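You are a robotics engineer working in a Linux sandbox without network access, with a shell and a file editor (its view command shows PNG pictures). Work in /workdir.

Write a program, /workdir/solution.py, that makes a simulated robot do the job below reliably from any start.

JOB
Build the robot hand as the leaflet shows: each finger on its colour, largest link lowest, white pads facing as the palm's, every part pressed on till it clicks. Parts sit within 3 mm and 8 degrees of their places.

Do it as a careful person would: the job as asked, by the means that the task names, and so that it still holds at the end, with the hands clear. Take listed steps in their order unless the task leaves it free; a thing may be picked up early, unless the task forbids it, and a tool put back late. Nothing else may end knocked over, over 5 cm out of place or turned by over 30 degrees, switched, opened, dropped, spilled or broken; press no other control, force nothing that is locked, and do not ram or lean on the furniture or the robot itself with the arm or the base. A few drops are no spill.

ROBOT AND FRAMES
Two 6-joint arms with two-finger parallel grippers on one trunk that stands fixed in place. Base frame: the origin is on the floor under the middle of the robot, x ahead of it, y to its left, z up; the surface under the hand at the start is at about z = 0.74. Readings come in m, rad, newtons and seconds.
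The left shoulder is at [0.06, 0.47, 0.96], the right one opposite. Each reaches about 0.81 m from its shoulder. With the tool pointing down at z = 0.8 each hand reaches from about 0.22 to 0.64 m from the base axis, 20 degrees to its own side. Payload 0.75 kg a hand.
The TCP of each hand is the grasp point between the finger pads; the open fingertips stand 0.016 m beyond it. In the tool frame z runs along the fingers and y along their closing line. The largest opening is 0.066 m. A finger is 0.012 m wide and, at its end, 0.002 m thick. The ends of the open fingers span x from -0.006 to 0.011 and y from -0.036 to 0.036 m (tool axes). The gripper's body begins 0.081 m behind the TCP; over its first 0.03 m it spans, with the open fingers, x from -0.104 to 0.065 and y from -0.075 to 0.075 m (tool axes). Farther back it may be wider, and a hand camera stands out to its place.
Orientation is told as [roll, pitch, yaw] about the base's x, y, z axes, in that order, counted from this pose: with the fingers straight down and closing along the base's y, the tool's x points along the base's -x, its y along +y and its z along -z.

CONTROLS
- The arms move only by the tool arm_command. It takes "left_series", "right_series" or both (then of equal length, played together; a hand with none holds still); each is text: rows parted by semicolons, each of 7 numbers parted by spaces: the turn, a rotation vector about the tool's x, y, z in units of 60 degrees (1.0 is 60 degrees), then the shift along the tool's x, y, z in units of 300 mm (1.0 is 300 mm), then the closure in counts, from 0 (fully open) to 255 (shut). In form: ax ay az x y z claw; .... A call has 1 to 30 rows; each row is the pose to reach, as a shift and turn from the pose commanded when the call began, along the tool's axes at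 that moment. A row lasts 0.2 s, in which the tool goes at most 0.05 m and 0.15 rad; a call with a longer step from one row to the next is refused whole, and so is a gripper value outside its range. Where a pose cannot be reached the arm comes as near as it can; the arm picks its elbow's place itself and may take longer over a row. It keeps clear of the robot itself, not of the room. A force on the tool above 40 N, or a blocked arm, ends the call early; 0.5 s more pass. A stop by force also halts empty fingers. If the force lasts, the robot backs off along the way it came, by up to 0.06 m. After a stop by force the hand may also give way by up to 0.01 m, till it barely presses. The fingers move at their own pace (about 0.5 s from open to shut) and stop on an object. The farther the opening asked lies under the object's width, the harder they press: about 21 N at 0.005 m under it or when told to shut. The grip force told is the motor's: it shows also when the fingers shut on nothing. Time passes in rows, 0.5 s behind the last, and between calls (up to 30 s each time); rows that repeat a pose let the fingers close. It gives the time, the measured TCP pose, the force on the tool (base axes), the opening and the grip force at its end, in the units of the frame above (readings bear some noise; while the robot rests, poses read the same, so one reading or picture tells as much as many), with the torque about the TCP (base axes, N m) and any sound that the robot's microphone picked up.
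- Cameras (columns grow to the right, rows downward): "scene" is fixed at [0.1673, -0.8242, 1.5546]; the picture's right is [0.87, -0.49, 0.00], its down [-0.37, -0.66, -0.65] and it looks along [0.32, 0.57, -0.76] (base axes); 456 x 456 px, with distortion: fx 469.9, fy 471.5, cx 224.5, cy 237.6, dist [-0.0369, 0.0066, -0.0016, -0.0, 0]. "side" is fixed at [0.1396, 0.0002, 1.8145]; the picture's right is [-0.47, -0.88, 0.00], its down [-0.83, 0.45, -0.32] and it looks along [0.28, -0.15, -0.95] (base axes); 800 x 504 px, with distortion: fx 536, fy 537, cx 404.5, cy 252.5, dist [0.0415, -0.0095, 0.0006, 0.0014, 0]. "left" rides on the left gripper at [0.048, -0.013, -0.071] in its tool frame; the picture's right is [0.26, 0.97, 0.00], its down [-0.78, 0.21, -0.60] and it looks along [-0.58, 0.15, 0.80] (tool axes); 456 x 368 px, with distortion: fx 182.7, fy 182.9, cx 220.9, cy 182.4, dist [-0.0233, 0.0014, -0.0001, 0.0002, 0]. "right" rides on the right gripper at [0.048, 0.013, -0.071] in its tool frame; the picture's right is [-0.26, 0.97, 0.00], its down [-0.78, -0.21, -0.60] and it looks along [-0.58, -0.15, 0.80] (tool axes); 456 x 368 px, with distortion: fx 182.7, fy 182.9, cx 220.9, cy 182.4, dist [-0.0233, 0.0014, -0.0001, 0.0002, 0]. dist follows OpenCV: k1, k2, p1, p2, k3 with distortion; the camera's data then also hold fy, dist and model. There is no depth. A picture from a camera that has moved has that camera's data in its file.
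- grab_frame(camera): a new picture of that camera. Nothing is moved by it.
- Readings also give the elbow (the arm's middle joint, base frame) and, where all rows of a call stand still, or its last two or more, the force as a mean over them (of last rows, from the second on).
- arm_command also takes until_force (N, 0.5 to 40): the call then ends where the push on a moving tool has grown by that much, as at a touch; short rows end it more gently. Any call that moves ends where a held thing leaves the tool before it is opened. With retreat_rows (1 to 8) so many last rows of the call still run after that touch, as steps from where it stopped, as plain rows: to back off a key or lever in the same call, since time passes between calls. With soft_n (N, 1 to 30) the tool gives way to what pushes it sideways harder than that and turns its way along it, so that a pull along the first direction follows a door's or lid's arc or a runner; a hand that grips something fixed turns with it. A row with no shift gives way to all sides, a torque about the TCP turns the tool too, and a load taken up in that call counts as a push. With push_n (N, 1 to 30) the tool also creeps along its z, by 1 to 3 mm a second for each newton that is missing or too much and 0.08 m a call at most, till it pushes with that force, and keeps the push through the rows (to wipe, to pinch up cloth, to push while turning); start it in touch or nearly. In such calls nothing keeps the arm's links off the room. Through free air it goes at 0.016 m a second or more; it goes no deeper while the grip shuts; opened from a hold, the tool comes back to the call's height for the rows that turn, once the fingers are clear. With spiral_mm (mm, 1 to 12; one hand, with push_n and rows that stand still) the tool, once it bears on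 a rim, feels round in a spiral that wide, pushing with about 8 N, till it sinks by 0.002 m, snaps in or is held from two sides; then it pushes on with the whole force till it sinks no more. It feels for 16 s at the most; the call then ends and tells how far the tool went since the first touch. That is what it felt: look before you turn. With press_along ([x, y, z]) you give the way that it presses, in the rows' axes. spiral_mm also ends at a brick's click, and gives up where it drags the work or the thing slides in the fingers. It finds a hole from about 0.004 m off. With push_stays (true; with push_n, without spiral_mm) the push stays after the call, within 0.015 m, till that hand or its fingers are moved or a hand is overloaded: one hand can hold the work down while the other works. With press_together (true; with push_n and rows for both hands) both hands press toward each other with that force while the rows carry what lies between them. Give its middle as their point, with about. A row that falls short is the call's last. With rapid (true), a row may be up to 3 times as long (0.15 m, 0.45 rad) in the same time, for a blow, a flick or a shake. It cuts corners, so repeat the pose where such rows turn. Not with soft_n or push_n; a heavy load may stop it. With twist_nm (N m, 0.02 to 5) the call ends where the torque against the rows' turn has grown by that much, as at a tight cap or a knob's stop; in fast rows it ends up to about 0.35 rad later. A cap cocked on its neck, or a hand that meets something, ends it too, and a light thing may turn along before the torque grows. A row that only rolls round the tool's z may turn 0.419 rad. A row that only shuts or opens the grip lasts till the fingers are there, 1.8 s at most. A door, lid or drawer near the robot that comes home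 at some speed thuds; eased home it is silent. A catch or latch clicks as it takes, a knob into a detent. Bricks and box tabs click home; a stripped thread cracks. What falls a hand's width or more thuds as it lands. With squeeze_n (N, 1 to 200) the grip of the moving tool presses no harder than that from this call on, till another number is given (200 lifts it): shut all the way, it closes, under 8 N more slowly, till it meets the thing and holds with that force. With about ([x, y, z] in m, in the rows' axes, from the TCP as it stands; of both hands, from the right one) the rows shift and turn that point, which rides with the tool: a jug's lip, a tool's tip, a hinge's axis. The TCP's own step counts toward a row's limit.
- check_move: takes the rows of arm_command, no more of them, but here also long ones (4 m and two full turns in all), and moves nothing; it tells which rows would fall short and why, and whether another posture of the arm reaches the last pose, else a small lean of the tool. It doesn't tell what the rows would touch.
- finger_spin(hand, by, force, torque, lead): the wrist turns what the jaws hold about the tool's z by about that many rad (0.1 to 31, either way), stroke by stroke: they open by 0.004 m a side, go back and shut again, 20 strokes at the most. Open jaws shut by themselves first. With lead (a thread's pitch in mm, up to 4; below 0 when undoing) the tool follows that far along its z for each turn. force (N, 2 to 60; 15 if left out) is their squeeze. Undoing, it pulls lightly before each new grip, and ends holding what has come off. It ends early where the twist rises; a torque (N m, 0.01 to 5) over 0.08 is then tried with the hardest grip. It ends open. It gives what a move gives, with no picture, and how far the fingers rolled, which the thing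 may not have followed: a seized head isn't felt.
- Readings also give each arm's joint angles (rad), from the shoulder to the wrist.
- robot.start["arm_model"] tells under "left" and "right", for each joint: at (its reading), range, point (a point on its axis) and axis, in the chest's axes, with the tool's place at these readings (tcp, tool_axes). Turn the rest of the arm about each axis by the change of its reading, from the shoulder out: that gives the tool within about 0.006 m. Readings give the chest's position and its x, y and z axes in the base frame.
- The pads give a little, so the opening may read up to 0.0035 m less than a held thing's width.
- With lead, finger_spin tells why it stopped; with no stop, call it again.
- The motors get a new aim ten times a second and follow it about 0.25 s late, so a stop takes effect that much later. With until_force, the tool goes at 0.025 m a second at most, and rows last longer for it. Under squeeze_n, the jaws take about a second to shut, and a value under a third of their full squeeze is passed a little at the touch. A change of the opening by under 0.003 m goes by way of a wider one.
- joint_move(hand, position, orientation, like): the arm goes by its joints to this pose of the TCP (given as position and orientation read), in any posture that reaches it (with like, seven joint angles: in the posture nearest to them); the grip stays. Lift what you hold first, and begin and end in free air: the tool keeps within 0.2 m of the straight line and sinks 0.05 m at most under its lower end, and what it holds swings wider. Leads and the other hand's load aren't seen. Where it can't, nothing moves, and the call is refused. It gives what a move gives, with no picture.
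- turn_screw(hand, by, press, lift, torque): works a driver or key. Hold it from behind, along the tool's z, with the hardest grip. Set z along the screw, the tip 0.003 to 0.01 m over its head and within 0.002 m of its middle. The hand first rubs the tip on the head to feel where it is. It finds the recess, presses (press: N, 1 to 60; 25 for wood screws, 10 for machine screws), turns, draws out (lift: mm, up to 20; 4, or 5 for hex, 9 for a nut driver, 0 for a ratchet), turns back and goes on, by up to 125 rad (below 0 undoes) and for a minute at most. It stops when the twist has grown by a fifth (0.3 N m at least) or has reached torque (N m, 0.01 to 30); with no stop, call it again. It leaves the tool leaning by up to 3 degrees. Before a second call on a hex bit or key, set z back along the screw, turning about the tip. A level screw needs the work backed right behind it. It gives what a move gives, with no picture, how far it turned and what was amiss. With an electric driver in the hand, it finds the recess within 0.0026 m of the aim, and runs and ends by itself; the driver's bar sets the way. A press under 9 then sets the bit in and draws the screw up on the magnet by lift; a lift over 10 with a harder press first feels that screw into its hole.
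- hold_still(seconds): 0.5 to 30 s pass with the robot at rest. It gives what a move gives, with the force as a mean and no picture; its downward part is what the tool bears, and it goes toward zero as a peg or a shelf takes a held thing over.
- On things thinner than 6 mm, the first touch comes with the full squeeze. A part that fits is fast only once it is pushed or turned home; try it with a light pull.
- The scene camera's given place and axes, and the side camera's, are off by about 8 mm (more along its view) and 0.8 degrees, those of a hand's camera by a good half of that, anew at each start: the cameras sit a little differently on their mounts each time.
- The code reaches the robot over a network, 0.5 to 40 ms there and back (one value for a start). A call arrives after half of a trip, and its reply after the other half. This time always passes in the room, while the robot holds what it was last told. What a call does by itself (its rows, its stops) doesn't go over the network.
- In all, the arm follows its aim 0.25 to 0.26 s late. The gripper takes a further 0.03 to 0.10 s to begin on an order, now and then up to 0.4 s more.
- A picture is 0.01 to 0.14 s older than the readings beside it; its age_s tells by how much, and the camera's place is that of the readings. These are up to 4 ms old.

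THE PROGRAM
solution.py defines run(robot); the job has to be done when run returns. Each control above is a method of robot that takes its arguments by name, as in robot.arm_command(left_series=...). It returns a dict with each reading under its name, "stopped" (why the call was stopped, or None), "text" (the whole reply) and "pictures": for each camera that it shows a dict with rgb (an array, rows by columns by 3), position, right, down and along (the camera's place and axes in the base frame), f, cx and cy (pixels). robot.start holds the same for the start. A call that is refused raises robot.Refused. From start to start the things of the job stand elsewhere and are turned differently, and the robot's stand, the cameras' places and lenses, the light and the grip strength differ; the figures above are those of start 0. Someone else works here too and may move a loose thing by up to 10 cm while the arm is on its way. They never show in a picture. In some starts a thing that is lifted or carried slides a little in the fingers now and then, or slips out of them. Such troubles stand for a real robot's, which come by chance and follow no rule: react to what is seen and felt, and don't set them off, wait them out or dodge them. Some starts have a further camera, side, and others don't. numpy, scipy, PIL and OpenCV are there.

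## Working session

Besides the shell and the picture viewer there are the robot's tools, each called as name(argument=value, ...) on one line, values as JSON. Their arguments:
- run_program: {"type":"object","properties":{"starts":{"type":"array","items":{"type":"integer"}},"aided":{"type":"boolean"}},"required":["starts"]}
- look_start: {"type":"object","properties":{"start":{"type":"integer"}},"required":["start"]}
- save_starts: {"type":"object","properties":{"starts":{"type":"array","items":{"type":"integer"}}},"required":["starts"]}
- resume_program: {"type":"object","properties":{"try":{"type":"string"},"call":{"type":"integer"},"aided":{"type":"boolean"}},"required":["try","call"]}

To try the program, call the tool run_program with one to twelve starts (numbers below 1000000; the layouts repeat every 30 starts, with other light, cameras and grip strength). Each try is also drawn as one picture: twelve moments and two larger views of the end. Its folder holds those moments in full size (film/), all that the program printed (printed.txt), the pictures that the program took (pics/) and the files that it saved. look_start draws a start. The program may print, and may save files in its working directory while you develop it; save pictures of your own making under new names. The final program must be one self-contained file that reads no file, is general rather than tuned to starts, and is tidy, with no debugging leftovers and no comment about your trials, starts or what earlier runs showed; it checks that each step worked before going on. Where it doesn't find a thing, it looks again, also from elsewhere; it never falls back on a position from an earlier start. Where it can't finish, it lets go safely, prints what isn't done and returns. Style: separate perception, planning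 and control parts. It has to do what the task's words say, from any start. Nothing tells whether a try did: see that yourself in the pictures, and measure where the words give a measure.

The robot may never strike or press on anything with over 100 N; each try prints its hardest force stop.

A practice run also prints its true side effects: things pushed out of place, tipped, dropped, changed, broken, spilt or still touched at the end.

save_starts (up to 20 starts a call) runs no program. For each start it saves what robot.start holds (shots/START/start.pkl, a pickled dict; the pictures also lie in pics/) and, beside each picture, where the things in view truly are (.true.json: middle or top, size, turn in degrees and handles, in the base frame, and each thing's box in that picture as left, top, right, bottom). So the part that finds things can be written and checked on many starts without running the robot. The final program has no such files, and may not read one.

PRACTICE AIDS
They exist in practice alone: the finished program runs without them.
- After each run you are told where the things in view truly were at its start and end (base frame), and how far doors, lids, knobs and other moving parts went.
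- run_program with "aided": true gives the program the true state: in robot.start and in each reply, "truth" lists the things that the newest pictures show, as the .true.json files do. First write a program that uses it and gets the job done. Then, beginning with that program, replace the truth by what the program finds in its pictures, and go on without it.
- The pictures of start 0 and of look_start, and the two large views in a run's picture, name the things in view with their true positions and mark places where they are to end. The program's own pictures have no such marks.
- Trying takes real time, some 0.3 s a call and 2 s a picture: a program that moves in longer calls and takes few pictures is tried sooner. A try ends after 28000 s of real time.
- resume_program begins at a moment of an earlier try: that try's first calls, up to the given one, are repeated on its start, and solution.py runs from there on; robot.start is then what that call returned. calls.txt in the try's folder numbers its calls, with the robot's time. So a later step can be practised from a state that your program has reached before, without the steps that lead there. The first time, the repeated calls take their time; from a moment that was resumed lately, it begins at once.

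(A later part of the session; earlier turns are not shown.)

View /workdir/runs/020_start2/film.png

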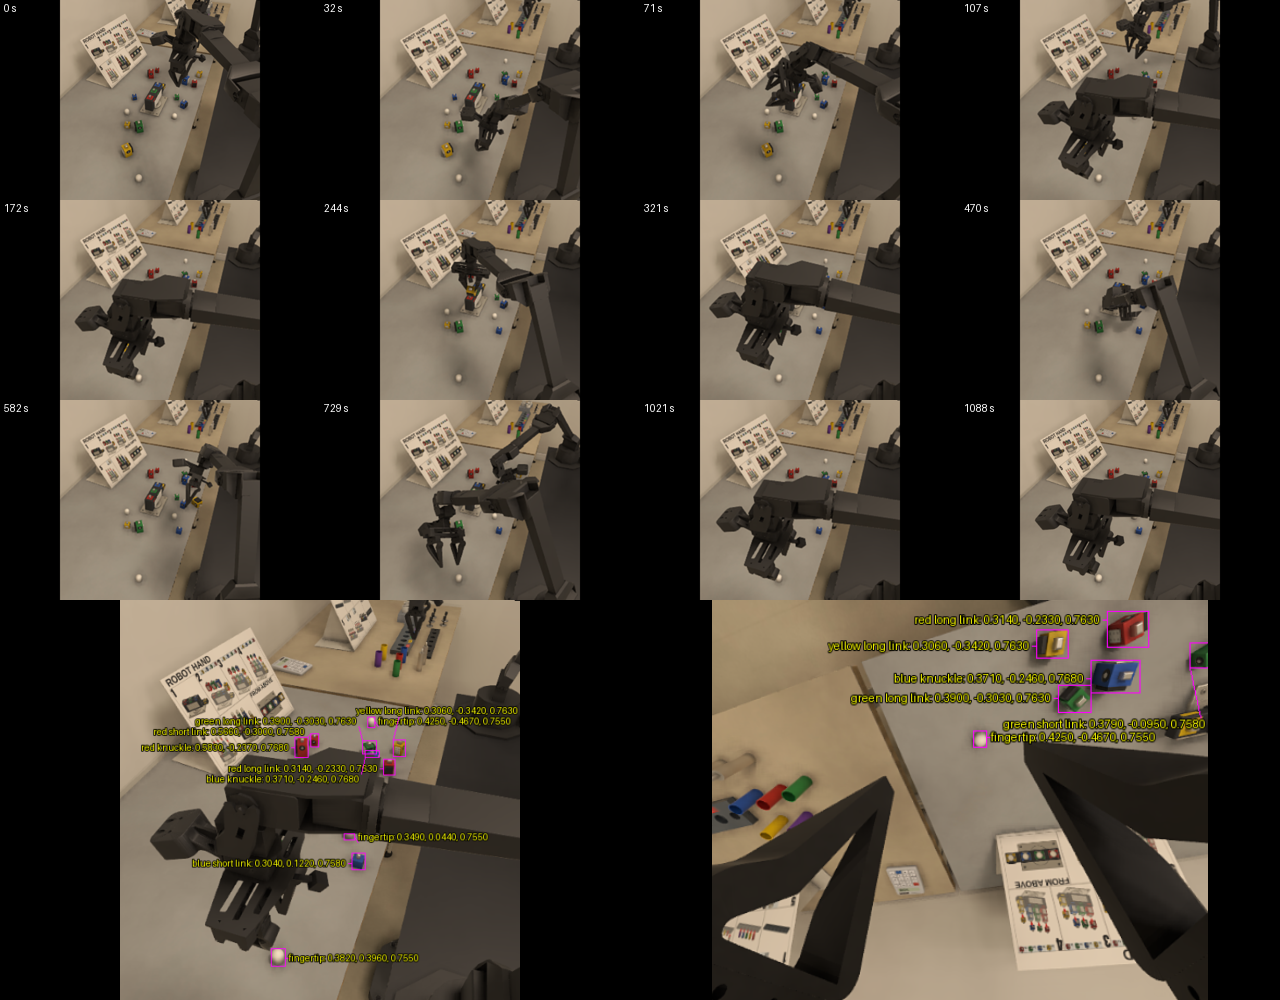

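```bash
cd /workdir && cat src/40_planning.py
```

```text
# ======================================================================================================================
# Planning
# ======================================================================================================================

# ---- The arms' kinematics: waist, shoulder, elbow, forearm roll, wrist, hand roll ------------------------------------

SIDES = ("left", "right")
SHOULDERS = {"left": np.array([0.06, 0.47, 0.96]), "right": np.array([0.06, -0.47, 0.96])}
UPPER_ARM, FOREARM, HAND, CRANK = np.hypot(0.3, 0.06), 0.3, 0.2, np.arctan2(0.06, 0.3)
LOWEST = np.array([-2.0, -1.3, 0.55, -2.85, 0.3, -2.85])
HIGHEST = np.array([2.0, 1.2, 2.9, 2.85, 2.08, 2.85])
DOWN = np.diag([-1.0, 1.0, -1.0])


def arm_frames(side, joints):
    """Elbow, wrist, tool pose, and the six joints' axes."""
    waist = turned(Z * joints[0])
    forearm = waist @ turned(Y * (joints[1] + joints[2]))
    rolled = forearm @ turned(Z * joints[3])
    hand = rolled @ turned(Y * joints[4]) @ turned(Z * joints[5])
    elbow = SHOULDERS[side] + UPPER_ARM * (waist @ turned(Y * (joints[1] + CRANK)))[:, 2]
    wrist = elbow + FOREARM * forearm[:, 2]
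    axes = np.array([Z, waist[:, 1], waist[:, 1], forearm[:, 2], rolled[:, 1], hand[:, 2]])
    return elbow, wrist, frame(wrist + HAND * hand[:, 2], hand), axes


def forward(side, joints):
    return arm_frames(side, joints)[2]


def backward(side, poses, longest=0.599):
    """Joint angles for one or many tool poses. What is out of reach comes out with the elbow under its limit."""
    wrist = poses[..., :3, 3] - HAND * poses[..., :3, 2] - SHOULDERS[side]
    reach = np.clip(length(wrist), 0.05, longest)
    waist, slope = np.arctan2(wrist[..., 1], wrist[..., 0]), np.arccos(wrist[..., 2] / length(wrist))
    upper = slope - np.arccos((UPPER_ARM ** 2 + reach ** 2 - FOREARM ** 2) / (2 * UPPER_ARM * reach))
    lower = slope + np.arccos((FOREARM ** 2 + reach ** 2 - UPPER_ARM ** 2) / (2 * FOREARM * reach))
    along = np.stack([np.cos(waist) * np.sin(lower), np.sin(waist) * np.sin(lower), np.cos(lower)], -1)
    across = np.stack([-np.sin(waist), np.cos(waist), 0 * waist], -1)
    hand = np.stack([np.cross(across, along), across, along], -2) @ poses[..., :3, :3]
    return np.stack([waist, upper - CRANK, lower - upper + CRANK, np.arctan2(hand[..., 1, 2], hand[..., 0, 2]),
                     np.arccos(np.clip(hand[..., 2, 2], -1, 1)), np.arctan2(hand[..., 2, 1], -hand[..., 2, 0])], -1)


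def in_reach(point):
    return min(length(point - shoulder) for shoulder in SHOULDERS.values()) < UPPER_ARM + FOREARM + HAND


def strain(joints):
    """What postures cost: nothing when easy, some when stretched or twisted, infinity beyond the limits."""
    cost = (2 * np.maximum(1 - joints[..., 2], 0) + 2 * np.maximum(0.6 - joints[..., 4], 0)
            + 0.15 * joints[..., 3] ** 2 + 0.03 * joints[..., 5] ** 2)
    return np.where(((joints > LOWEST) & (joints < HIGHEST)).all(-1), cost, np.inf)


@dataclass
class Sighting:
    """The palm's pose in a hand camera's frame at these joint readings. It is surest at the point (palm frame)."""
    side: str
    reading: np.ndarray
    palm: np.ndarray
    point: np.ndarray


def calibrate(sightings, mounts):
    """The zero errors of the arms' joints, the cameras' poses in the tool frames and the palm's pose.

    mounts are the cameras' poses as the jaws told them, which leaves open how they are turned about the jaws' tips.
    """
    spreads = np.tile([0.03, 0.025, 0.025, 0.06, 0.05, 0.07] + [0.001] * 3 + [0.012] * 3, 2)

    def unpack(x):
        arms = dict(zip(SIDES, x[:24].reshape(2, 12)))
        eyes = {side: frame(its[6:9]) @ turned_about(PINCH, its[9:]) @ mounts[side] for side, its in arms.items()}
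        return {side: its[:6] for side, its in arms.items()}, eyes, frame(x[24:27], turned(Z * x[27]))

    def misses(x):
        errors, eyes, palm = unpack(x)
        tools = np.array([forward(its.side, its.reading + errors[its.side]) for its in sightings])
        palms = tools @ [eyes[its.side] @ its.palm for its in sightings]
        return np.concatenate([x[:24] / spreads, [(x[26] - TABLE) / 0.001],
                               ((palms - palm) @ points)[:, :3].ravel() / 0.002,
                               turn_of(palms[:, :3, :3] @ palm[:3, :3].T).ravel() / 0.012,
                               (tools - as_read)[:, :3, 3].ravel() / (0.004 * len(sightings) ** 0.5)])

    points = np.array([[*its.point, 1] for its in sightings])[..., None]
    as_read = np.array([forward(its.side, its.reading) for its in sightings])
    guess = as_read[0] @ mounts[sightings[0].side] @ sightings[0].palm
    start = np.concatenate([np.zeros(24), guess[:2, 3], [TABLE, heading(guess[:3, 0])]])
    return unpack(least_squares(misses, start, loss="soft_l1", f_scale=1.5, x_scale="jac", ftol=1e-4).x)


# ---- Room to move ----------------------------------------------------------------------------------------------------

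OPEN_GAP, ARM_RADIUS, ROOMY = 0.066, 0.045, 0.04


class Obstacles:
    """What the arms keep clear of, as points: the given bodies, the robot's own trunk and the table."""

    def __init__(self, bodies):
        self.points = np.vstack([np.empty((0, 3))] + [apply(pose, shape.cloud) for shape, pose in bodies])
        self.trunk = trunk_shape().cloud[trunk_shape().cloud[:, 0] > 0.1]
        self.trees = KDTree(self.points), KDTree(self.trunk)

    def clearance(self, shape, pose):
        """How far a body is from the points, up to ROOMY."""
        centre = apply(pose, shape.centre)
        local = apply(inverse(pose), np.vstack([tree.data[tree.query_ball_point(centre, shape.radius + ROOMY)]
                                                for tree in self.trees]))
        local = local[((local > shape.corners.min(0) - ROOMY) & (local < shape.corners.max(0) + ROOMY)).all(1)]
        return shape.clearance(local).min(initial=ROOMY)

    def room(self, side, joints, gap):
        """How far the gripper and the forearm are from everything, up to ROOMY."""
        elbow, wrist, tool, _ = arm_frames(side, joints)
        gripper = gripper_shape(round(gap * 1000))
        forearm = self.trees[0].query(np.linspace(elbow, wrist, 9), distance_upper_bound=ARM_RADIUS + ROOMY)[0]
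        return min(self.clearance(gripper, tool), forearm.min() - ARM_RADIUS,
                   apply(tool, gripper.corners)[:, 2].min() - TABLE)


def straight(side, start, goal):
    """The postures that take the tool from one pose to another on a straight line."""
    shift, turn = goal[:3, 3] - start[:3, 3], turn_of(goal[:3, :3] @ start[:3, :3].T)
    shares = np.linspace(0, 1, int(max(length(shift) / 0.008, length(turn) / 0.05)) + 2)[1:]
    return backward(side, np.array([frame(start[:3, 3] + s * shift, turned(s * turn) @ start[:3, :3]) for s in shares]))


def densified(path, step):
    """The same path, with no joint turning by more than the step from one posture to the next."""
    legs = [np.linspace(a, b, int(np.abs(b - a).max() / step) + 2)[1:] for a, b in zip(path, path[1:])]
    return np.vstack([path[0]] + legs)


def rise(side, joints, height):
    """Postures that take the tool straight up to a height; where the wrist can't keep it level, the wrist stays."""
    tool, path = forward(side, joints), [joints]
    for posture in straight(side, tool, raised(tool, max(height - tool[2, 3], 0))):
        if posture[4] < LOWEST[4] or np.abs(posture - path[-1])[3:].max() > 0.15:
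            posture[3:] = path[-1][3:]
        path.append(np.clip(posture, np.minimum(LOWEST, joints), np.maximum(HIGHEST, joints)))


def route(side, start, goal, gap, obstacles, held=None):
    """Postures that lead from one posture to another, over everything between. held: a body in the tool frame."""
    ends = forward(side, start), forward(side, goal)

    def spare(joints):
        tool = forward(side, joints)
        load = ROOMY if held is None else obstacles.clearance(held[0], tool @ held[1])
        return min(obstacles.room(side, joints, gap), load)

    at_ends = spare(start), spare(goal)
    best, best_lack = None, np.inf
    for height in min(end[2, 3] for end in ends) + np.arange(0, 0.34, 0.04):
        path = densified(np.vstack([rise(side, start, height), rise(side, goal, height)[::-1]]), 0.04)
        lack = 0.0
        for joints in path[::2]:
            place = forward(side, joints)[:3, 3]
            wanted = min([0.03] + [at_end - 0.003 + 0.3 * length((place - end[:3, 3])[:2])
                                   for at_end, end in zip(at_ends, ends)])
            lack = max(lack, wanted - spare(joints))
            if lack >= best_lack:
                break
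        if lack < best_lack:
            best, best_lack = path, lack
        if lack <= 0:
            break
    return best


# ---- Places to look from ---------------------------------------------------------------------------------------------

def viewpoints(side, target, distances):
    """All easy postures in which the hand's camera has the target in free sight, with the camera's places."""
    sight = turned(-Y * 12 * DEGREE)[:, 2]
    outward = turned(Z * heading(target - SHOULDERS[side]))
    poses = []
    for lean, sway, spin in itertools.product(range(-30, 61, 15), (-30, 0, 30), range(-135, 136, 45)):
        rotation = (outward @ turned(-Y * lean * DEGREE) @ turned(X * sway * DEGREE) @ turned(Z * spin * DEGREE)
                    @ DOWN @ turned(Y * 12 * DEGREE))
        poses += [frame(target - rotation @ (sight * distance + nominal_eye(side)[:3, 3]), rotation)
                  for distance in distances]
    poses = np.array(poses)
    postures = backward(side, poses)
    easy = strain(postures) < 1.2
    return postures[easy], (poses @ nominal_eye(side))[easy, :3, 3]


def spread_out(postures, count):
    """So many of the postures, as unlike each other as they can be, in the order of their hand roll."""
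    scaled = postures * (2, 2, 1.5, 1.5, 1.5, 0.6)
    chosen = [strain(postures).argmin()]
    while len(chosen) < min(count, len(postures)):
        chosen.append(length(scaled[:, None] - scaled[chosen]).min(1).argmax())
    return sorted(postures[chosen], key=lambda joints: joints[5])


# ---- Grasps and the ways of a part to its seat -----------------------------------------------------------------------

JAW_SPARE, HOVER, PEEP = 0.006, 0.075, 0.036
RELAY_COST, ASKEW_COST, LAST_RESORT = 3.0, 2.0, 10.0


@dataclass(eq=False)
class Grasp:
    """A way to hold a part: the arm, the tool's pose in the part's frame, and the part's width between the jaws."""
    side: str
    tool: np.ndarray
    width: float
    span: float             # what it takes up between the jaws, if they meet it askew
    cost: float
    square: bool            # whether it is fit for pressing the part on

    @property
    def gap(self):
        return min(self.span + 2 * JAW_SPARE, OPEN_GAP)


@dataclass
class Step:
    """Take the part, as if it had the pose source, and bring it to the pose target: its seat, or a spot between."""
    grasp: Grasp
    source: np.ndarray
    target: np.ndarray
    final: bool
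    cost: float


def grasp_on(kind, side, quarters, height, tilt, sway=0, twist=0):
    """The grasp on a pair of a part's faces, at this share of its height. The three angles are in degrees."""
    corners = part_shape(kind, RED).corners
    facing = turned(Z * quarters * np.pi / 2)
    extent = corners @ facing[:, 1]
    pinch = facing[:, 1] * (extent.max() + extent.min()) / 2 + Z * height * kind.height / 1000
    rotation = facing @ turned(Z * twist * DEGREE) @ turned(X * sway * DEGREE) @ turned(Y * tilt * DEGREE) @ DOWN
    square = sway == twist == 0 and abs(tilt) < 55
    cost = ((min(abs(tilt), 60) / 35) ** 2 + (sway / 15) ** 2 + (twist / 20) ** 2 + 0.3 * (height != kind.grips[0])
            + (0 if square else ASKEW_COST))
    return Grasp(side, frame(pinch - rotation @ PINCH, rotation), np.ptp(extent),
                 2 * np.abs((corners - pinch) @ rotation[:, 1]).max(), cost, square)


@functools.cache
def square_grasps(kind):
    ways = itertools.product(SIDES, range(4), kind.grips, (0, 15, -15, 30, -30, 42, -42, 52, -52))
    return [grasp_on(kind, *way) for way in ways]


@functools.cache
def askew_grasps(kind):
    """Grasps that will do to fetch a part out of a tight place, or to turn one that lies."""
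    tilts = [sign * tilt for tilt in (10, 22, 33, 42, 47, 52, 57, 72, 90) for sign in (1, -1)]
    ways = itertools.product(SIDES, range(4), [np.mean(kind.grips)], tilts, (0, 12, -12, 20, -20), (0, 14, -14))
    return [grasp_on(kind, *way) for way in ways]


def grasp_in_hand(planned, kind, held):
    """The grasp that has come of a planned one, the part having this pose in the tool frame."""
    tool = inverse(held)
    pinch = apply(tool, PINCH) * 1000
    square = (planned.square and length(pinch[:2]) < 0.25 * kind.width and abs(tool[2, 1]) < 0.1 and tool[2, 2] < -0.5
              and 0.2 < pinch[2] / kind.height < kind.grips[1] + 0.14)
    return dataclasses.replace(planned, tool=tool, square=square)


def has_slid(planned, actual):
    slide = inverse(planned.tool) @ actual.tool
    return length(apply(slide, PINCH) - PINCH) > 0.005 or length(turn_of(slide[:3, :3])) > 7 * DEGREE


def hovering(grip):
    """The tool's pose over a grip, from which the camera has the part in its picture."""
    return raised(grip, HOVER - 0.035 * max(-grip[2, 0], 0))


def alike(kind, pose):
    """The poses that are as good as this one."""
    turns = (0, 30, 60) if kind is FINGERTIP else (0,)
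    return np.array([pose @ frame(rotation=turned(Z * turn * DEGREE)) for turn in turns])


class Stances:
    """What it costs to hold a part at each of some poses with each grasp. Clearance is checked only when it matters.

    Without obstacles, all are free.
    """

    def __init__(self, grasps, poses, obstacles=None, lift=HOVER):
        self.grasps, self.poses, self.obstacles, self.lift = grasps, poses, obstacles, lift
        self.costs = np.zeros((len(grasps), len(poses)))
        self.checked = np.full(self.costs.shape, obstacles is None)
        for side in {grasp.side for grasp in grasps if obstacles}:
            its = [i for i, grasp in enumerate(grasps) if grasp.side == side]
            tools = poses @ np.array([grasps[i].tool for i in its])[:, None]
            self.costs[its] = np.maximum(strain(backward(side, tools)), strain(backward(side, raised(tools, lift))))

    def charged(self, surcharge=lambda grasp: 0):
        """Adds what the grasps themselves cost."""
        self.costs += np.array([grasp.cost + surcharge(grasp) for grasp in self.grasps])[:, None]
        return self

    def holds(self, grasp, pose):
        """Whether the cost of this grasp at this pose (both by number) is final already; it is afterwards."""
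        if self.checked[grasp, pose]:
            return True
        self.checked[grasp, pose] = True
        side, tool, gap = self.grasps[grasp].side, self.poses[pose] @ self.grasps[grasp].tool, self.grasps[grasp].gap
        room = ROOMY
        for height in (0, 0.02, 0.045, self.lift):
            room = min(room, self.obstacles.room(side, backward(side, raised(tool, height)), gap))
            if room < -0.001:
                self.costs[grasp, pose] = np.inf
                return False
        self.costs[grasp, pose] += 2.5 * max(1 - room / 0.011, 0) ** 2 + LAST_RESORT * (room < 0.002)
        return False

    def cheapest(self, count):
        """So many of the cheapest grasps that have room, with their costs."""
        while True:
            best = [(grasp, self.costs[grasp].argmin()) for grasp in np.argsort(self.costs.min(1))[:count]]
            best = [which for which in best if np.isfinite(self.costs[which])]
            if all([self.holds(*which) for which in best]):
                return [(self.grasps[grasp], self.costs[grasp, pose]) for grasp, pose in best]


def best_step(sources, seats, spots=None, again=None):
    """The first step of the cheapest way to a seat, or None.

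    With spots the way leads over one of them, where the part is taken up as again tells. Without again, the spot is
    one that is near to the seat.
    """
    while True:
        taking = sources.costs.min(1)[:, None]
        if spots is None:
            totals = taking + seats.costs
        elif again is None:
            totals = taking + spots.costs + 10 * length((spots.poses - seats.poses[0])[:, :2, 3]) + LAST_RESORT
        else:
            onward = again.costs + (seats.costs.min(1) + [grasp.cost for grasp in seats.grasps])[:, None]
            totals = taking + spots.costs + onward.min(0) + RELAY_COST
        if not np.isfinite(totals).any():
            return None
        grasp, target = np.unravel_index(totals.argmin(), totals.shape)
        source = sources.costs[grasp].argmin()
        needs = [(sources, grasp, source), (spots or seats, grasp, target)]
        if again is not None:
            second = onward[:, target].argmin()
            needs += [(seats, second, seats.costs[second].argmin()), (again, second, target)]
        if all(stances.holds(*which) for stances, *which in needs):
            return Step(sources.grasps[grasp], sources.poses[source], (spots or seats).poses[target], spots is None,
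                        totals[grasp, target])


def free_spots(bench, part, rotation):
    """Poses in which the part, turned like this but for its heading, could rest well apart from everything else."""
    places = np.mgrid[0.23:0.56:0.04, -0.36:0.37:0.04, TABLE:TABLE + 1].reshape(3, -1).T
    places = places[bench.on_table(places, 0.045)]
    others = Obstacles(bench.bodies()).trees[0]
    gaps = np.min([others.query(places + Z * height)[0] for height in (0.01, 0.04)], axis=0)
    places = places[gaps >= min(0.048, np.sort(gaps)[-10])]
    poses = [resting(part.kind, turned(Z * turn) @ rotation, np.zeros(2)) for turn in np.arange(12) * np.pi / 6]
    return np.array([frame(place * (1, 1, 0)) @ pose for place in places for pose in poses])


def plan(bench, part, seat, surcharge, held=None, later=None):
    """The next step on the part's way to its seat, or None.

    surcharge gives an extra cost for a grasp; held is the grasp that holds the part already. With later, the
    obstacles at the time when its turn comes, the step only brings it to a spot from which it can be taken then.
    """
    now, built, squares = Obstacles(bench.bodies(but=part)), Obstacles(bench.fixtures), square_grasps(part.kind)
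    poses, seats = alike(part.kind, part.pose), Stances(squares, alike(part.kind, seat), built, PEEP)

    def relays(sources, rotation, onward):
        places = free_spots(bench, part, rotation)
        spots = Stances(sources.grasps, places, now)
        again = spots if sources.grasps is squares and not later else Stances(squares, places, later or now)
        return best_step(sources, onward, spots, again) or best_step(sources, onward, spots)

    def options():
        """Ever more roundabout steps, each with the cost under which no further one need be sought."""
        sources = Stances([held], poses) if held else Stances(squares, poses, now).charged(surcharge)
        if not later and (not held or held.square):
            yield best_step(sources, Stances([held], seats.poses, built, PEEP) if held else seats), RELAY_COST
        yield relays(sources, RESTS[0], seats), LAST_RESORT
        if not held:
            grasps = Stances(askew_grasps(part.kind), poses, now).charged(surcharge).cheapest(24)
            sources = Stances([grasp for grasp, _ in grasps], poses, now).charged(surcharge)
            yield relays(sources, RESTS[0], seats), np.inf
        if held or not part.upright:
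            rotation = DOWN @ held.tool[:3, :3].T if held else part.pose[:3, :3]
            yield relays(sources, rotation, Stances(squares, seats.poses)), np.inf

    best = None
    for step, enough in options():
        best = min(filter(None, (best, step)), key=lambda option: option.cost, default=None)
        if best and best.cost < enough:
            break
    return best


def obstacles_at_turn_of(bench, part):
    """The obstacles as they will be, at the worst, when this part's turn comes."""
    layer = LAYERS.index(part.kind)
    built = [(part_shape(kind, colour), seat_of(bench.palm, colour, kind)) for kind in LAYERS[:layer + 1]
             for colour in bench.open_seats(kind) if (kind, colour) != (part.kind, part.colour)]
    waiting = [other.body for other in bench.loose if other is not part and LAYERS.index(other.kind) > layer]
    return Obstacles(bench.fixtures + built + waiting)


def taking_cost(part, obstacles, grasps):
    """What the easiest of these ways to take the part costs."""
    cheapest = Stances(grasps, alike(part.kind, part.pose), obstacles).charged().cheapest(1)
    return cheapest[0][1] if cheapest else np.inf


# ---- Feeling for the peg ---------------------------------------------------------------------------------------------

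def next_aim(seen, tried):
    """Where the peg is likeliest to be caught, given where it was seen and the places where it was missed."""
    places = seen + np.mgrid[-0.006:0.0061:0.0005, -0.006:0.0061:0.0005, 0:1].reshape(3, -1).T
    odds = 1 / (1 + (length(places - seen) / 0.002) ** 2) ** 2.5

    def caught(offsets):
        return 1 / (1 + (length(offsets[..., :2]) / 0.0019) ** 8)

    for place in tried:
        odds *= 1 - 0.95 * caught(places - place)
    return places[(caught(places[:, None] - places) @ odds).argmax()]
```

```bash
cd /workdir && cat src/50_control.py; cat src/10_geometry.py | sed -n 60,154p
```

```text
# ======================================================================================================================
# Control
# ======================================================================================================================

# The joints are soft. Each sags under the hand's weight (rad per m of lever), and trails its command by its play.
STIFFNESS = np.array([50.0, 250.0, 170.0, 40.0, 120.0, 20.0])      # N m per rad
SAG = np.array([0, 0.042, 0.029, 0.04, 0.02, 0])
PLAY = np.array([0.0025, 0.0025, 0.0036, 0.001, 0.0024, 0.002])
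PLAY_BY_LEVER = np.array([0, 0.024, 0.015, 0.06, 0.04, 0])
FAST, SLOW, GENTLE = 0.046, 0.02, 0.006     # metres per row
PRESSES, FLATTEN = (7, 11, 15, 19, 23, 27), 14      # newtons


class Mishap(Exception):
    """A move was cut short, or did not get where it should."""


def torques(side, joints, point, force):
    """What a force on a point of the tool frame does to each joint."""
    elbow, wrist, tool, axes = arm_frames(side, joints)
    levers = apply(tool, point) - np.array([SHOULDERS[side]] * 2 + [elbow] + [wrist] * 3)
    return (axes * np.cross(levers, force)).sum(1)


class Arm:
    """One arm. Its postures and poses are the true ones: the readings with the joints' zero errors put right."""

    def __init__(self, robot, side):
        self.robot, self.side = robot, side
        self.errors, self.eye = np.zeros(6), nominal_eye(side)
        self.mount, self.mount_share = self.eye, 0.0
        self.bias, self.trend = np.zeros(6), np.zeros(6)
        self.opening, self.clicked = OPEN_GAP, False
        self.part, self.grasp, self.held = None, None, None     # what it holds, how, and that pose in the tool frame
        self.take(robot.start)
        self.command = self.reading

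    def read(self, pose):
        return backward(self.side, pose, UPPER_ARM + FOREARM - 1e-5)

    def call(self, control, **arguments):
        try:
            reply = control(**arguments)
        except self.robot.Refused as refusal:
            raise Mishap(refusal) from refusal
        self.take(reply)
        return reply

    def take(self, reply):
        self.gap, self.force = reply[f"{self.side}_finger_gap"], np.array(reply[f"{self.side}_ft_force"])
        rotation = Rotation.from_euler("xyz", reply[f"{self.side}_orientation"]).as_matrix() @ DOWN
        self.reading = self.read(frame(reply[f"{self.side}_position"], rotation))

    @property
    def joints(self):
        return self.reading + self.errors

    @property
    def tool(self):
        return forward(self.side, self.joints)

    @property
    def jaws(self):
        return jaws_shape(round(self.gap * 1000, 1)), self.tool

    @property
    def bodies(self):
        return [self.jaws] + ([(self.part.shape, self.tool @ self.held)] if self.part else [])

    def picture(self):
        picture = self.robot.grab_frame(camera=self.side)["pictures"][self.side]
        self.reading = self.read(camera_of(picture) @ inverse(nominal_eye(self.side)))
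        note_picture(self, picture)
        return picture

    def view(self):
        picture = self.picture()
        return View(picture, self.tool @ self.eye)

    def synchronise(self):
        """Gives the arm an absolute command, a little over where it is, for the relative rows to start from."""
        pose = raised(forward(self.side, self.reading), 0.01)
        orientation = Rotation.from_matrix(pose[:3, :3] @ DOWN).as_euler("xyz").tolist()
        self.call(self.robot.joint_move, hand=self.side, position=pose[:3, 3].tolist(), orientation=orientation,
                  like=np.insert(self.reading, 2, 0).tolist())
        self.command = self.read(pose)

    def send(self, commands, pace, rest=1):
        """Plays joint commands as rows of even length, at the present opening, and listens for a click."""
        commands = densified(np.vstack([self.command, commands]), 0.05)
        poses = np.array([forward(self.side, command) for command in commands])
        turns = [length(turn_of(b[:3, :3] @ a[:3, :3].T)) for a, b in zip(poses, poses[1:])]
        steps = np.maximum(length(np.diff(poses[:, :3, 3], axis=0)) / pace, np.array(turns) / min(5 * pace, 0.135))
        along = np.concatenate([[0], np.cumsum(steps + 1e-9)])
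        marks = np.append(np.linspace(0, along[-1], int(along[-1]) + 2)[1:], [along[-1]] * rest)
        rows = np.column_stack([np.interp(marks, along, joint) for joint in commands.T])
        claw = round(255 * (1 - self.opening / OPEN_GAP))
        for chunk in np.array_split(rows, (len(rows) + 29) // 30):
            shifts = [inverse(forward(self.side, self.command)) @ forward(self.side, row) for row in chunk]
            numbers = [(*turn_of(shift[:3, :3]) / (60 * DEGREE), *shift[:3, 3] / 0.3) for shift in shifts]
            series = ";".join(" ".join(f"{x:.6f}" for x in row) + f" {claw}" for row in numbers)
            reply = self.call(self.robot.arm_command, **{f"{self.side}_series": series})
            self.command = chunk[-1]
            note_move(self, len(chunk), reply)
            self.clicked |= "snap" in reply["text"] or "click" in reply["text"]
            if reply["stopped"]:
                self.command, self.trend = self.reading, np.zeros(6)
                raise Mishap(reply["stopped"])

    def command_for(self, joints):
        """The command under which the joints come to rest in this posture, if they keep their present trend."""
        levers = torques(self.side, joints, -Z * HAND / 2, -Z)
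        return joints - self.errors + self.bias - SAG * levers + self.trend * (PLAY + PLAY_BY_LEVER * np.abs(levers))

    def follow(self, path, pace=FAST, free=True):
        """Goes through the postures, taking up each joint's play where it turns round.

        What a move through free air misses its end by is made up for in the next ones.
        """
        commands, last = [], self.joints
        for before, joints in zip([last, *path], path):
            moves = np.abs(joints - last) > 0.001
            self.trend, last = np.where(moves, np.sign(joints - last), self.trend), np.where(moves, joints, last)
            commands += [self.command_for(before), self.command_for(joints)]
        self.send(commands, pace)
        note_goal(self, path[-1], free)
        if free:
            self.bias = self.bias + 0.8 * np.clip(path[-1] - self.joints, -0.02, 0.02)

    def move(self, pose, pace=SLOW, free=True):
        self.follow(straight(self.side, self.tool, pose), pace, free)

    def miss(self, pose, point=PINCH):
        return apply(self.tool, point) - apply(pose, point)

    def come_down(self, pose, within, point=PINCH):
        """Comes down on the pose from above, again if this point of the tool frame ends farther beside it than that."""
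        for _ in range(3):
            self.move(raised(pose, 0.011))
            self.move(pose, GENTLE)
            if length(self.miss(pose, point)[:2]) < within:
                return
        if length(self.miss(pose, point)) > 0.005:
            raise Mishap("the arm does not get to its pose")

    def press(self, force, sink=0.0):
        """Changes the command so that the tool, once it has sunk by so much, pushes straight down with this force."""
        lack = torques(self.side, self.joints, PINCH, self.force - force * Z) / STIFFNESS
        self.send([self.command + lack + self.read(raised(self.tool, -sink)) - self.joints], GENTLE, rest=2)

    def press_on(self, goal):
        """Lowers the held part over its peg and presses ever harder. Whether it clicked; it gives up on the rim."""
        foot, self.clicked = self.held[:3, 3], False
        self.come_down(raised(goal, PEG + 0.005), 0.0012, foot)
        note_state(self, "above", goal, foot)
        self.move(raised(goal, 0.005), GENTLE, free=False)
        note_state(self, "on peg", goal, foot)
        lowest = self.miss(goal, foot)
        for force in PRESSES:
            self.press(force, np.clip(lowest[2], 0, 0.003))
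            note_state(self, f"press {force} {self.clicked}", goal, foot)
            miss = self.miss(goal, foot)
            if self.clicked:
                self.press(FLATTEN)
                note_state(self, "flatten", goal, foot)
                return True
            if length(miss[:2]) > 0.006 or miss[2] < -0.007:
                break
            if miss[2] < lowest[2] - 0.001:
                lowest = miss
            elif miss[2] > (0.0045 if force > 16 else 0.007) or length((miss - lowest)[:2]) > 0.002 and miss[2] > 0.003:
                break
        return False

    def lower_to_touch(self):
        """Goes straight down till the tool, or what it holds, bears on something."""
        for _ in range(40):
            if self.force[2] > 8 or min(apply(pose, shape.corners)[:, 2].min() for shape, pose in self.bodies) < TABLE:
                return
            self.move(raised(self.tool, -0.006), GENTLE, free=False)

    def relax(self):
        """Takes off all push."""
        self.trend = np.zeros(6)
        self.send([self.command_for(self.joints)], SLOW)

    def set_jaws(self, opening):
        self.opening = min(opening, OPEN_GAP)
        self.send([self.command], SLOW)
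    return np.linalg.norm(vector, axis=-1)


def unit(vector):
    return vector / length(vector)[..., None]


def heading(vector):
    return np.arctan2(vector[1], vector[0])


def box(xs, ys, zs):
    return np.array(list(itertools.product(xs, ys, zs))) / 1000


def lathe(profile, sides):
    """Corners of a solid of revolution about z, from (radius, height) pairs."""
    angles = (np.arange(sides) + 0.5) * 2 * np.pi / sides
    grow = 2 / (1 + np.cos(np.pi / sides))
    return np.array([(grow * r * np.cos(a), grow * r * np.sin(a), z) for r, z in profile for a in angles]) / 1000


class Shape:
    """A union of convex solids, each given as (corners, stuff)."""

    def __init__(self, solids):
        planes, first, edges, faces = [], [], [], []
        for corners, _ in solids:
            hull = ConvexHull(corners)
            normals = hull.equations[:, :3]
            kept, face = np.unique((normals @ normals.T > 1 - 1e-7).argmax(1), return_inverse=True)
            first.append(len(planes))
            planes.extend(hull.equations[kept])
            for i, triangle in enumerate(hull.simplices):
                for j, other in enumerate(hull.neighbors[i]):
                    if face[i] < face[other]:
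                        edges.append(corners[np.delete(triangle, j)])
                        faces.append((first[-1] + face[i], first[-1] + face[other]))
        self.planes, self.first, self.edges, self.faces = map(np.array, (planes, first, edges, faces))
        self.stuff = np.array([stuff for _, stuff in solids])
        self.corners = np.vstack([corners for corners, _ in solids])
        self.centre = (self.corners.min(0) + self.corners.max(0)) / 2
        self.radius = length(self.corners - self.centre).max()

    def cast(self, pose, eye, rays):
        """Distance to, and stuff of, the first surface on each unit ray from the eye."""
        distance, stuff = np.full(len(rays), np.inf), np.zeros(len(rays), int)
        centre = apply(pose, self.centre) - eye
        near = np.nonzero((rays @ centre) ** 2 >= centre @ centre - self.radius ** 2)[0]
        if len(near):
            height = self.planes[:, :3] @ apply(inverse(pose), eye) + self.planes[:, 3]
            slope = (self.planes[:, :3] @ pose[:3, :3].T) @ rays[near].T + 1e-12
            crossing = -height[:, None] / slope
            enter = np.maximum.reduceat(np.where(slope < 0, crossing, -np.inf), self.first)
            leave = np.minimum.reduceat(np.where(slope > 0, crossing, np.inf), self.first)
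            enter[(enter >= leave) | (enter <= 0)] = np.inf
            distance[near] = enter.min(0)
            stuff[near] = np.where(np.isfinite(distance[near]), self.stuff[enter.argmin(0)], 0)
        return distance, stuff

    def clearance(self, points):
        """How far, at least, each point (in the shape's own frame) lies outside the shape."""
        return np.maximum.reduceat(self.planes[:, :3] @ points.T + self.planes[:, 3:], self.first).min(0)

    def normals(self, points):
        """The outward normals at points on the surface."""
        return self.planes[np.abs(self.planes[:, :3] @ points.T + self.planes[:, 3:]).argmin(0), :3]

    def cloud(self):
        """Points that stand for the surface in clearance checks: along the edges and over the faces."""
        step = np.clip(self.radius / 20, 0.004, 0.025)
        along = [np.linspace(a, b, int(length(b - a) / step) + 2) for a, b in self.edges]
        grid = np.stack(np.meshgrid(*[np.arange(a + step / 2, b, step)
                                      for a, b in zip(self.corners.min(0), self.corners.max(0))]), -1).reshape(-1, 3)
        points = np.vstack(along + [grid[np.abs(self.clearance(grid) + step / 2) <= step / 2]])
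        points = points[self.clearance(points) > -step]
        return points[np.unique(np.round(points / step * 1.5), axis=0, return_index=True)[1]]


def moved(bodies, motion):
    """A body is a (shape, pose) pair."""
    return [(shape, motion @ pose) for shape, pose in bodies]


def cast(bodies, eye, rays):
    """Like Shape.cast, for a list of bodies."""
    distance, stuff = np.full(len(rays), np.inf), np.zeros(len(rays), int)
    for shape, pose in bodies:
        its_distance, its_stuff = shape.cast(pose, eye, rays)
        nearer = its_distance < distance
        distance[nearer], stuff[nearer] = its_distance[nearer], its_stuff[nearer]
    return distance, stuff
```

```bash
cd /workdir && grep -n -A22 -E "def (trunk_shape|gripper_shape|unseen_shape|jaws_shape)" src/20_models.py | cut -c1-170; cat src/90_debug.py; cat lib.py | head -60; grep -l "meet the robot" runs/*/log.txt; grep -c "meet the robot" runs/020*/log.txt
```

```text
106:def jaws_shape(gap_mm, stuff=UNKNOWN):
107-    return Shape(jaw_solids(gap_mm / 1000, stuff))
108-
109-
110-@functools.cache
111:def gripper_shape(gap_mm):
112-    """The jaws with their rail, the motor, the two cameras and the wrist."""
113-    rail = np.vstack([box(about(42), about(153), [-79]), box(about(58), about(153), [-102])])
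114-    camera = np.vstack([box([x], about(56), [z]) for x, z in ((20, -92), (20, -80), (55, -68), (65, -82), (50, -94))])
115-    body = [rail, camera, box((-43, 22), about(44), (-136, -87)), box((-105, -40), about(46), (-142, -100)),
116-            lathe([(44, -240), (44, -130)], 8)]
117-    return Shape(jaw_solids(gap_mm / 1000, UNKNOWN) + [(corners, UNKNOWN) for corners in body])
118-
119-
120-@functools.cache
121:def trunk_shape():
122-    """The robot's platform and the arms' pedestals, in the base frame."""
123-    pedestal = lathe([(108, 740), (108, 1000)], 12)
124-    return Shape([(box((0, 135), about(1200), (740, 880)), UNKNOWN)]
125-                 + [(pedestal + (0.06, y, 0), UNKNOWN) for y in (-0.47, 0.47)])
126-
127-
128-@functools.cache
129:def unseen_shape():
130-    """The room in which things may stand, as long as the bench has not been seen; in the base frame."""
131-    near, far = box((140, 480), about(1600), (860, 870)), box((480, 900), about(1600), (860, 1010))
132-    return Shape([(near, UNKNOWN), (far, UNKNOWN)])
133-
134-
135-def nominal_eye(side):
136-    """The hand camera's pose in the tool frame, as drawn."""
137-    s = 1 if side == "right" else -1
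138-    axes = [[-s * 0.256, -0.7758, -0.5768], [0.9667, -s * 0.2055, -s * 0.1527], [0, -0.5966, 0.8025]]
139-    return frame((0.048, s * 0.0127, -0.0707), Rotation.from_matrix(axes).as_matrix())
140-
141-
142-def resting(kind, rotation, place):
143-    """The pose of a part that rests on the table, turned like this, with its centre over this place."""
144-    shape = part_shape(kind, RED)
145-    origin = np.asarray(place)[:2] - (rotation @ shape.centre)[:2]
146-    return frame((*origin, TABLE - (shape.corners @ rotation[2]).min()), rotation)
147-
148-
149-def seat_of(palm, colour, kind):
150-    """Where a part belongs."""
151-    x, z = SOCKETS[colour]


# ---- development logging ----
import pickle, time, traceback
np.set_printoptions(linewidth=220, suppress=True, precision=1)
_LOG = open('log.txt', 'w', buffering=1); _DATA = open('data.pkl', 'wb'); _T0 = time.time(); _S = dict(t=0, n=0, pic=0, truth={})
def note(*a):
    print('%4.0f %5.1f c%d p%d' % (time.time() - _T0, _S['t'], _S['n'], _S['pic']), *[('%.2f' % x if isinstance(x, float) else x) for x in a], file=_LOG)
def _dump(*a): pickle.dump(a, _DATA); _DATA.flush()
def note_picture(arm, picture):
    job = _S['job']; b = job.bench; _S['pic'] += 1
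    pic = dict(picture); pic['rgb'] = cv2.imencode('.png', picture['rgb'])[1]
    pp = lambda L: [(p.kind.name, p.colour, p.pose, p.weight, p.votes) for p in L]
    _dump('pic', _S['pic'], arm.side, pic, arm.reading, arm.errors, arm.eye, arm.gap, arm.part and (arm.part.kind.name, arm.part.colour, arm.held),
          b and (b.palm, b.leaflet, pp(b.loose), pp(b.seated)), _S['last'].get('truth'))
def note_move(arm, n, r):
    extra = [l for l in r['text'].split('\n') if l.strip() and not l.startswith(('left_', 'right_', 'chest', 'time_s', 'left joints', 'right joints', 'stops so far'))]
    if extra: note('  reply', extra)
    _dump('move', _S['n'], arm.side, arm.command, arm.reading, arm.trend, arm.bias, r[arm.side + '_ft_force'], r[arm.side + '_wrist_torque'], arm.gap, n, extra)
def note_goal(arm, q, free):
    _dump('goal', _S['n'], arm.side, q - arm.errors, arm.reading, free)
def note_state(arm, tag, goal, foot):
    note('  ', tag, 1000 * arm.miss(goal, foot), np.degrees(turn_of(arm.tool[:3, :3] @ goal[:3, :3].T)), 'F', arm.force)
def note_step(job, part, step):
    g = step.grasp; R = g.tool[:3, :3] @ DOWN
    note('STEP', str(part), g.side, 'final' if step.final else 'relay', 'cost %.1f' % step.cost, 'face %.0f tilt %.0f h %.0f' % (np.degrees(heading(R[:, 1])) - 90, np.degrees(np.arctan2(-R[2, 0], R[2, 2])), 1000 * apply(g.tool, PINCH)[2]), 1000 * part.centre, '' if g.square else 'ASKEW %s' % g.tool[:3, 1].round(2).tolist(), 'upright' if part.upright else 'LYING', part.votes)
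def note_bench(job, tag):
    b = job.bench
    note('BENCH', tag, 'leaflet', None if b.leaflet is None else (1000 * b.leaflet[:2, 3], round(np.degrees(heading(b.leaflet[:3, 0])))), '; '.join('%s %s w%.0f' % (p, (1000 * p.centre[:2]).round(), p.weight) for p in b.loose))
def note_in_hand(arm, pose, share):
    h = inverse(arm.tool) @ pose; c = arm.part.shape.centre
    note('in hand', float(share), 1000 * (apply(h, c) - apply(arm.held, c)), np.degrees(turn_of(h[:3, :3] @ arm.held[:3, :3].T)), 'gap %.1f' % (1000 * arm.gap))
def note_calibration(job, palm):
    r = collections.defaultdict(list)
    for s in job.sightings:
        a = job.arms[s.side]; r[s.side].append(1000 * length(apply(forward(s.side, s.reading + a.errors) @ a.eye @ s.palm, s.point) - apply(palm, s.point)))
    note('calibrated', *['%s n%d med %.1f max %.1f %s' % (k[0], len(v), np.median(v), max(v), np.degrees(job.arms[k].errors)) for k, v in r.items()], 1000 * palm[:3, 3])
def note_lean(job, colour, looks):
    tip = job.bench.finger(colour)[-1]
    note('lean', COLOURS[colour], 1000 * job.bench.offset_of(colour)[:2], *['%s %.2f' % (1000 * (apply(m, tip.centre) - tip.centre), s) for e, m, s in looks])
def note_truth(names=('fingertip',)):
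    note('truth', [(t['name'][:9], t['centre'], t['tilt']) for t in _S['last'].get('truth', []) if t['name'] in names])
def load_state(job, path):
    st = pickle.load(open(path, 'rb')); KN = {k.name: k for k in LAYERS}; b = st['bench']
    job.bench = Bench(b[0], b[1]); job.bench.loose, job.bench.seated = [[Part(KN[k], c, p, w, v) for k, c, p, w, v in L] for L in b[2:4]]
    for k, c in st.get('add', []):
        job.bench.seated.append(Part(KN[k], WHITE if k == 'fingertip' else c, seat_of(b[0], c, KN[k])))
    for side, a in job.arms.items():
        a.errors, a.eye = st[side]; a.mount = a.eye; a.mount_share = 1; a.synchronise()
    job.calibrate = lambda: None
class _Spy:
    def __init__(s, robot): s._r = robot
    def __getattr__(s, k):
        v = getattr(s._r, k)
        if k in ('start', 'Refused'): return v
        def f(**kw):
            if _S['n'] > 900: raise RuntimeError('call cap')
            r = v(**kw); _S['n'] += 1; _S['t'] = r.get('time_s', _S['t']); _S['last'] = r
            return r
        return f
_run, _init = run, Job.__init__
def _init2(self, robot): _S['job'] = self; _init(self, robot)
Job.__init__ = _init2
def run(robot):
    try: _run(_Spy(robot))
    except Exception: note(traceback.format_exc()); print(traceback.format_exc()[-600:])
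    note('END cpu %.0f' % time.process_time())
import glob,os,pickle
def note(*a): pass
note_picture=note_move=note_goal=note_state=note_step=note_bench=note_in_hand=note_calibration=note
for _f in sorted(glob.glob('/workdir/src/[0-8]*.py')): exec(compile(open(_f).read(),_f,'exec'))
KN={k.name:k for k in LAYERS}; NAMES={v:k for k,v in COLOURS.items()}
def records(run):
    f=open(glob.glob(f'/workdir/runs/{run}*/data.pkl')[0],'rb'); out=[]
    while True:
        try: out.append(pickle.load(f))
        except Exception: return out
def unpack(r):
    _,no,side,pic,reading,errors,eye,gap,held,b,truth=r
    pic=dict(pic); pic['rgb']=cv2.imdecode(pic['rgb'],1)
    tool=forward(side,reading+errors); view=View(pic,tool@eye); bench=None
    if b:
        bench=Bench(b[0],b[1]); bench.loose,bench.seated=[[Part(KN[k],c,p,w,v) for k,c,p,w,v in L] for L in b[2:4]]
    part=held and Part(KN[held[0]],held[1],tool@held[2])
    return dict(no=no,side=side,pic=pic,tool=tool,view=view,bench=bench,part=part,jaws=(jaws_shape(round(gap*1000,1)),tool),truth=truth)
def draw(view,bodies,scale=2,others=[]):
    img=cv2.resize(np.clip(view.image*150,0,255).astype(np.uint8)[...,::-1].copy(),None,fx=scale,fy=scale,interpolation=cv2.INTER_CUBIC)
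    for shape,pose in bodies:
        pts,_=outline(view,shape,pose); s=pts-view.eye
        pts=pts[cast(list(bodies)+others,view.eye,unit(s))[0]>length(s)-3e-4]
        for u,v in (view.project(pts)+0.5)*scale-0.5:
            if 0<=u<img.shape[1]-1 and 0<=v<img.shape[0]-1: img[int(round(v)),int(round(u))]=(255,0,255)
    return img
runs/016_start0/log.txt
runs/020_start13/log.txt
runs/020_start17/log.txt
runs/020_start2/log.txt
runs/020_start21/log.txt
runs/020_start25/log.txt
runs/020_start3/log.txt
runs/020_start1/log.txt:0
runs/020_start11/log.txt:0
runs/020_start13/log.txt:1
runs/020_start17/log.txt:1
runs/020_start2/log.txt:65
runs/020_start21/log.txt:1
runs/020_start25/log.txt:2
runs/020_start29/log.txt:0
runs/020_start3/log.txt:8
runs/020_start5/log.txt:0
runs/020_start7/log.txt:0
runs/020_start9/log.txt:0
```

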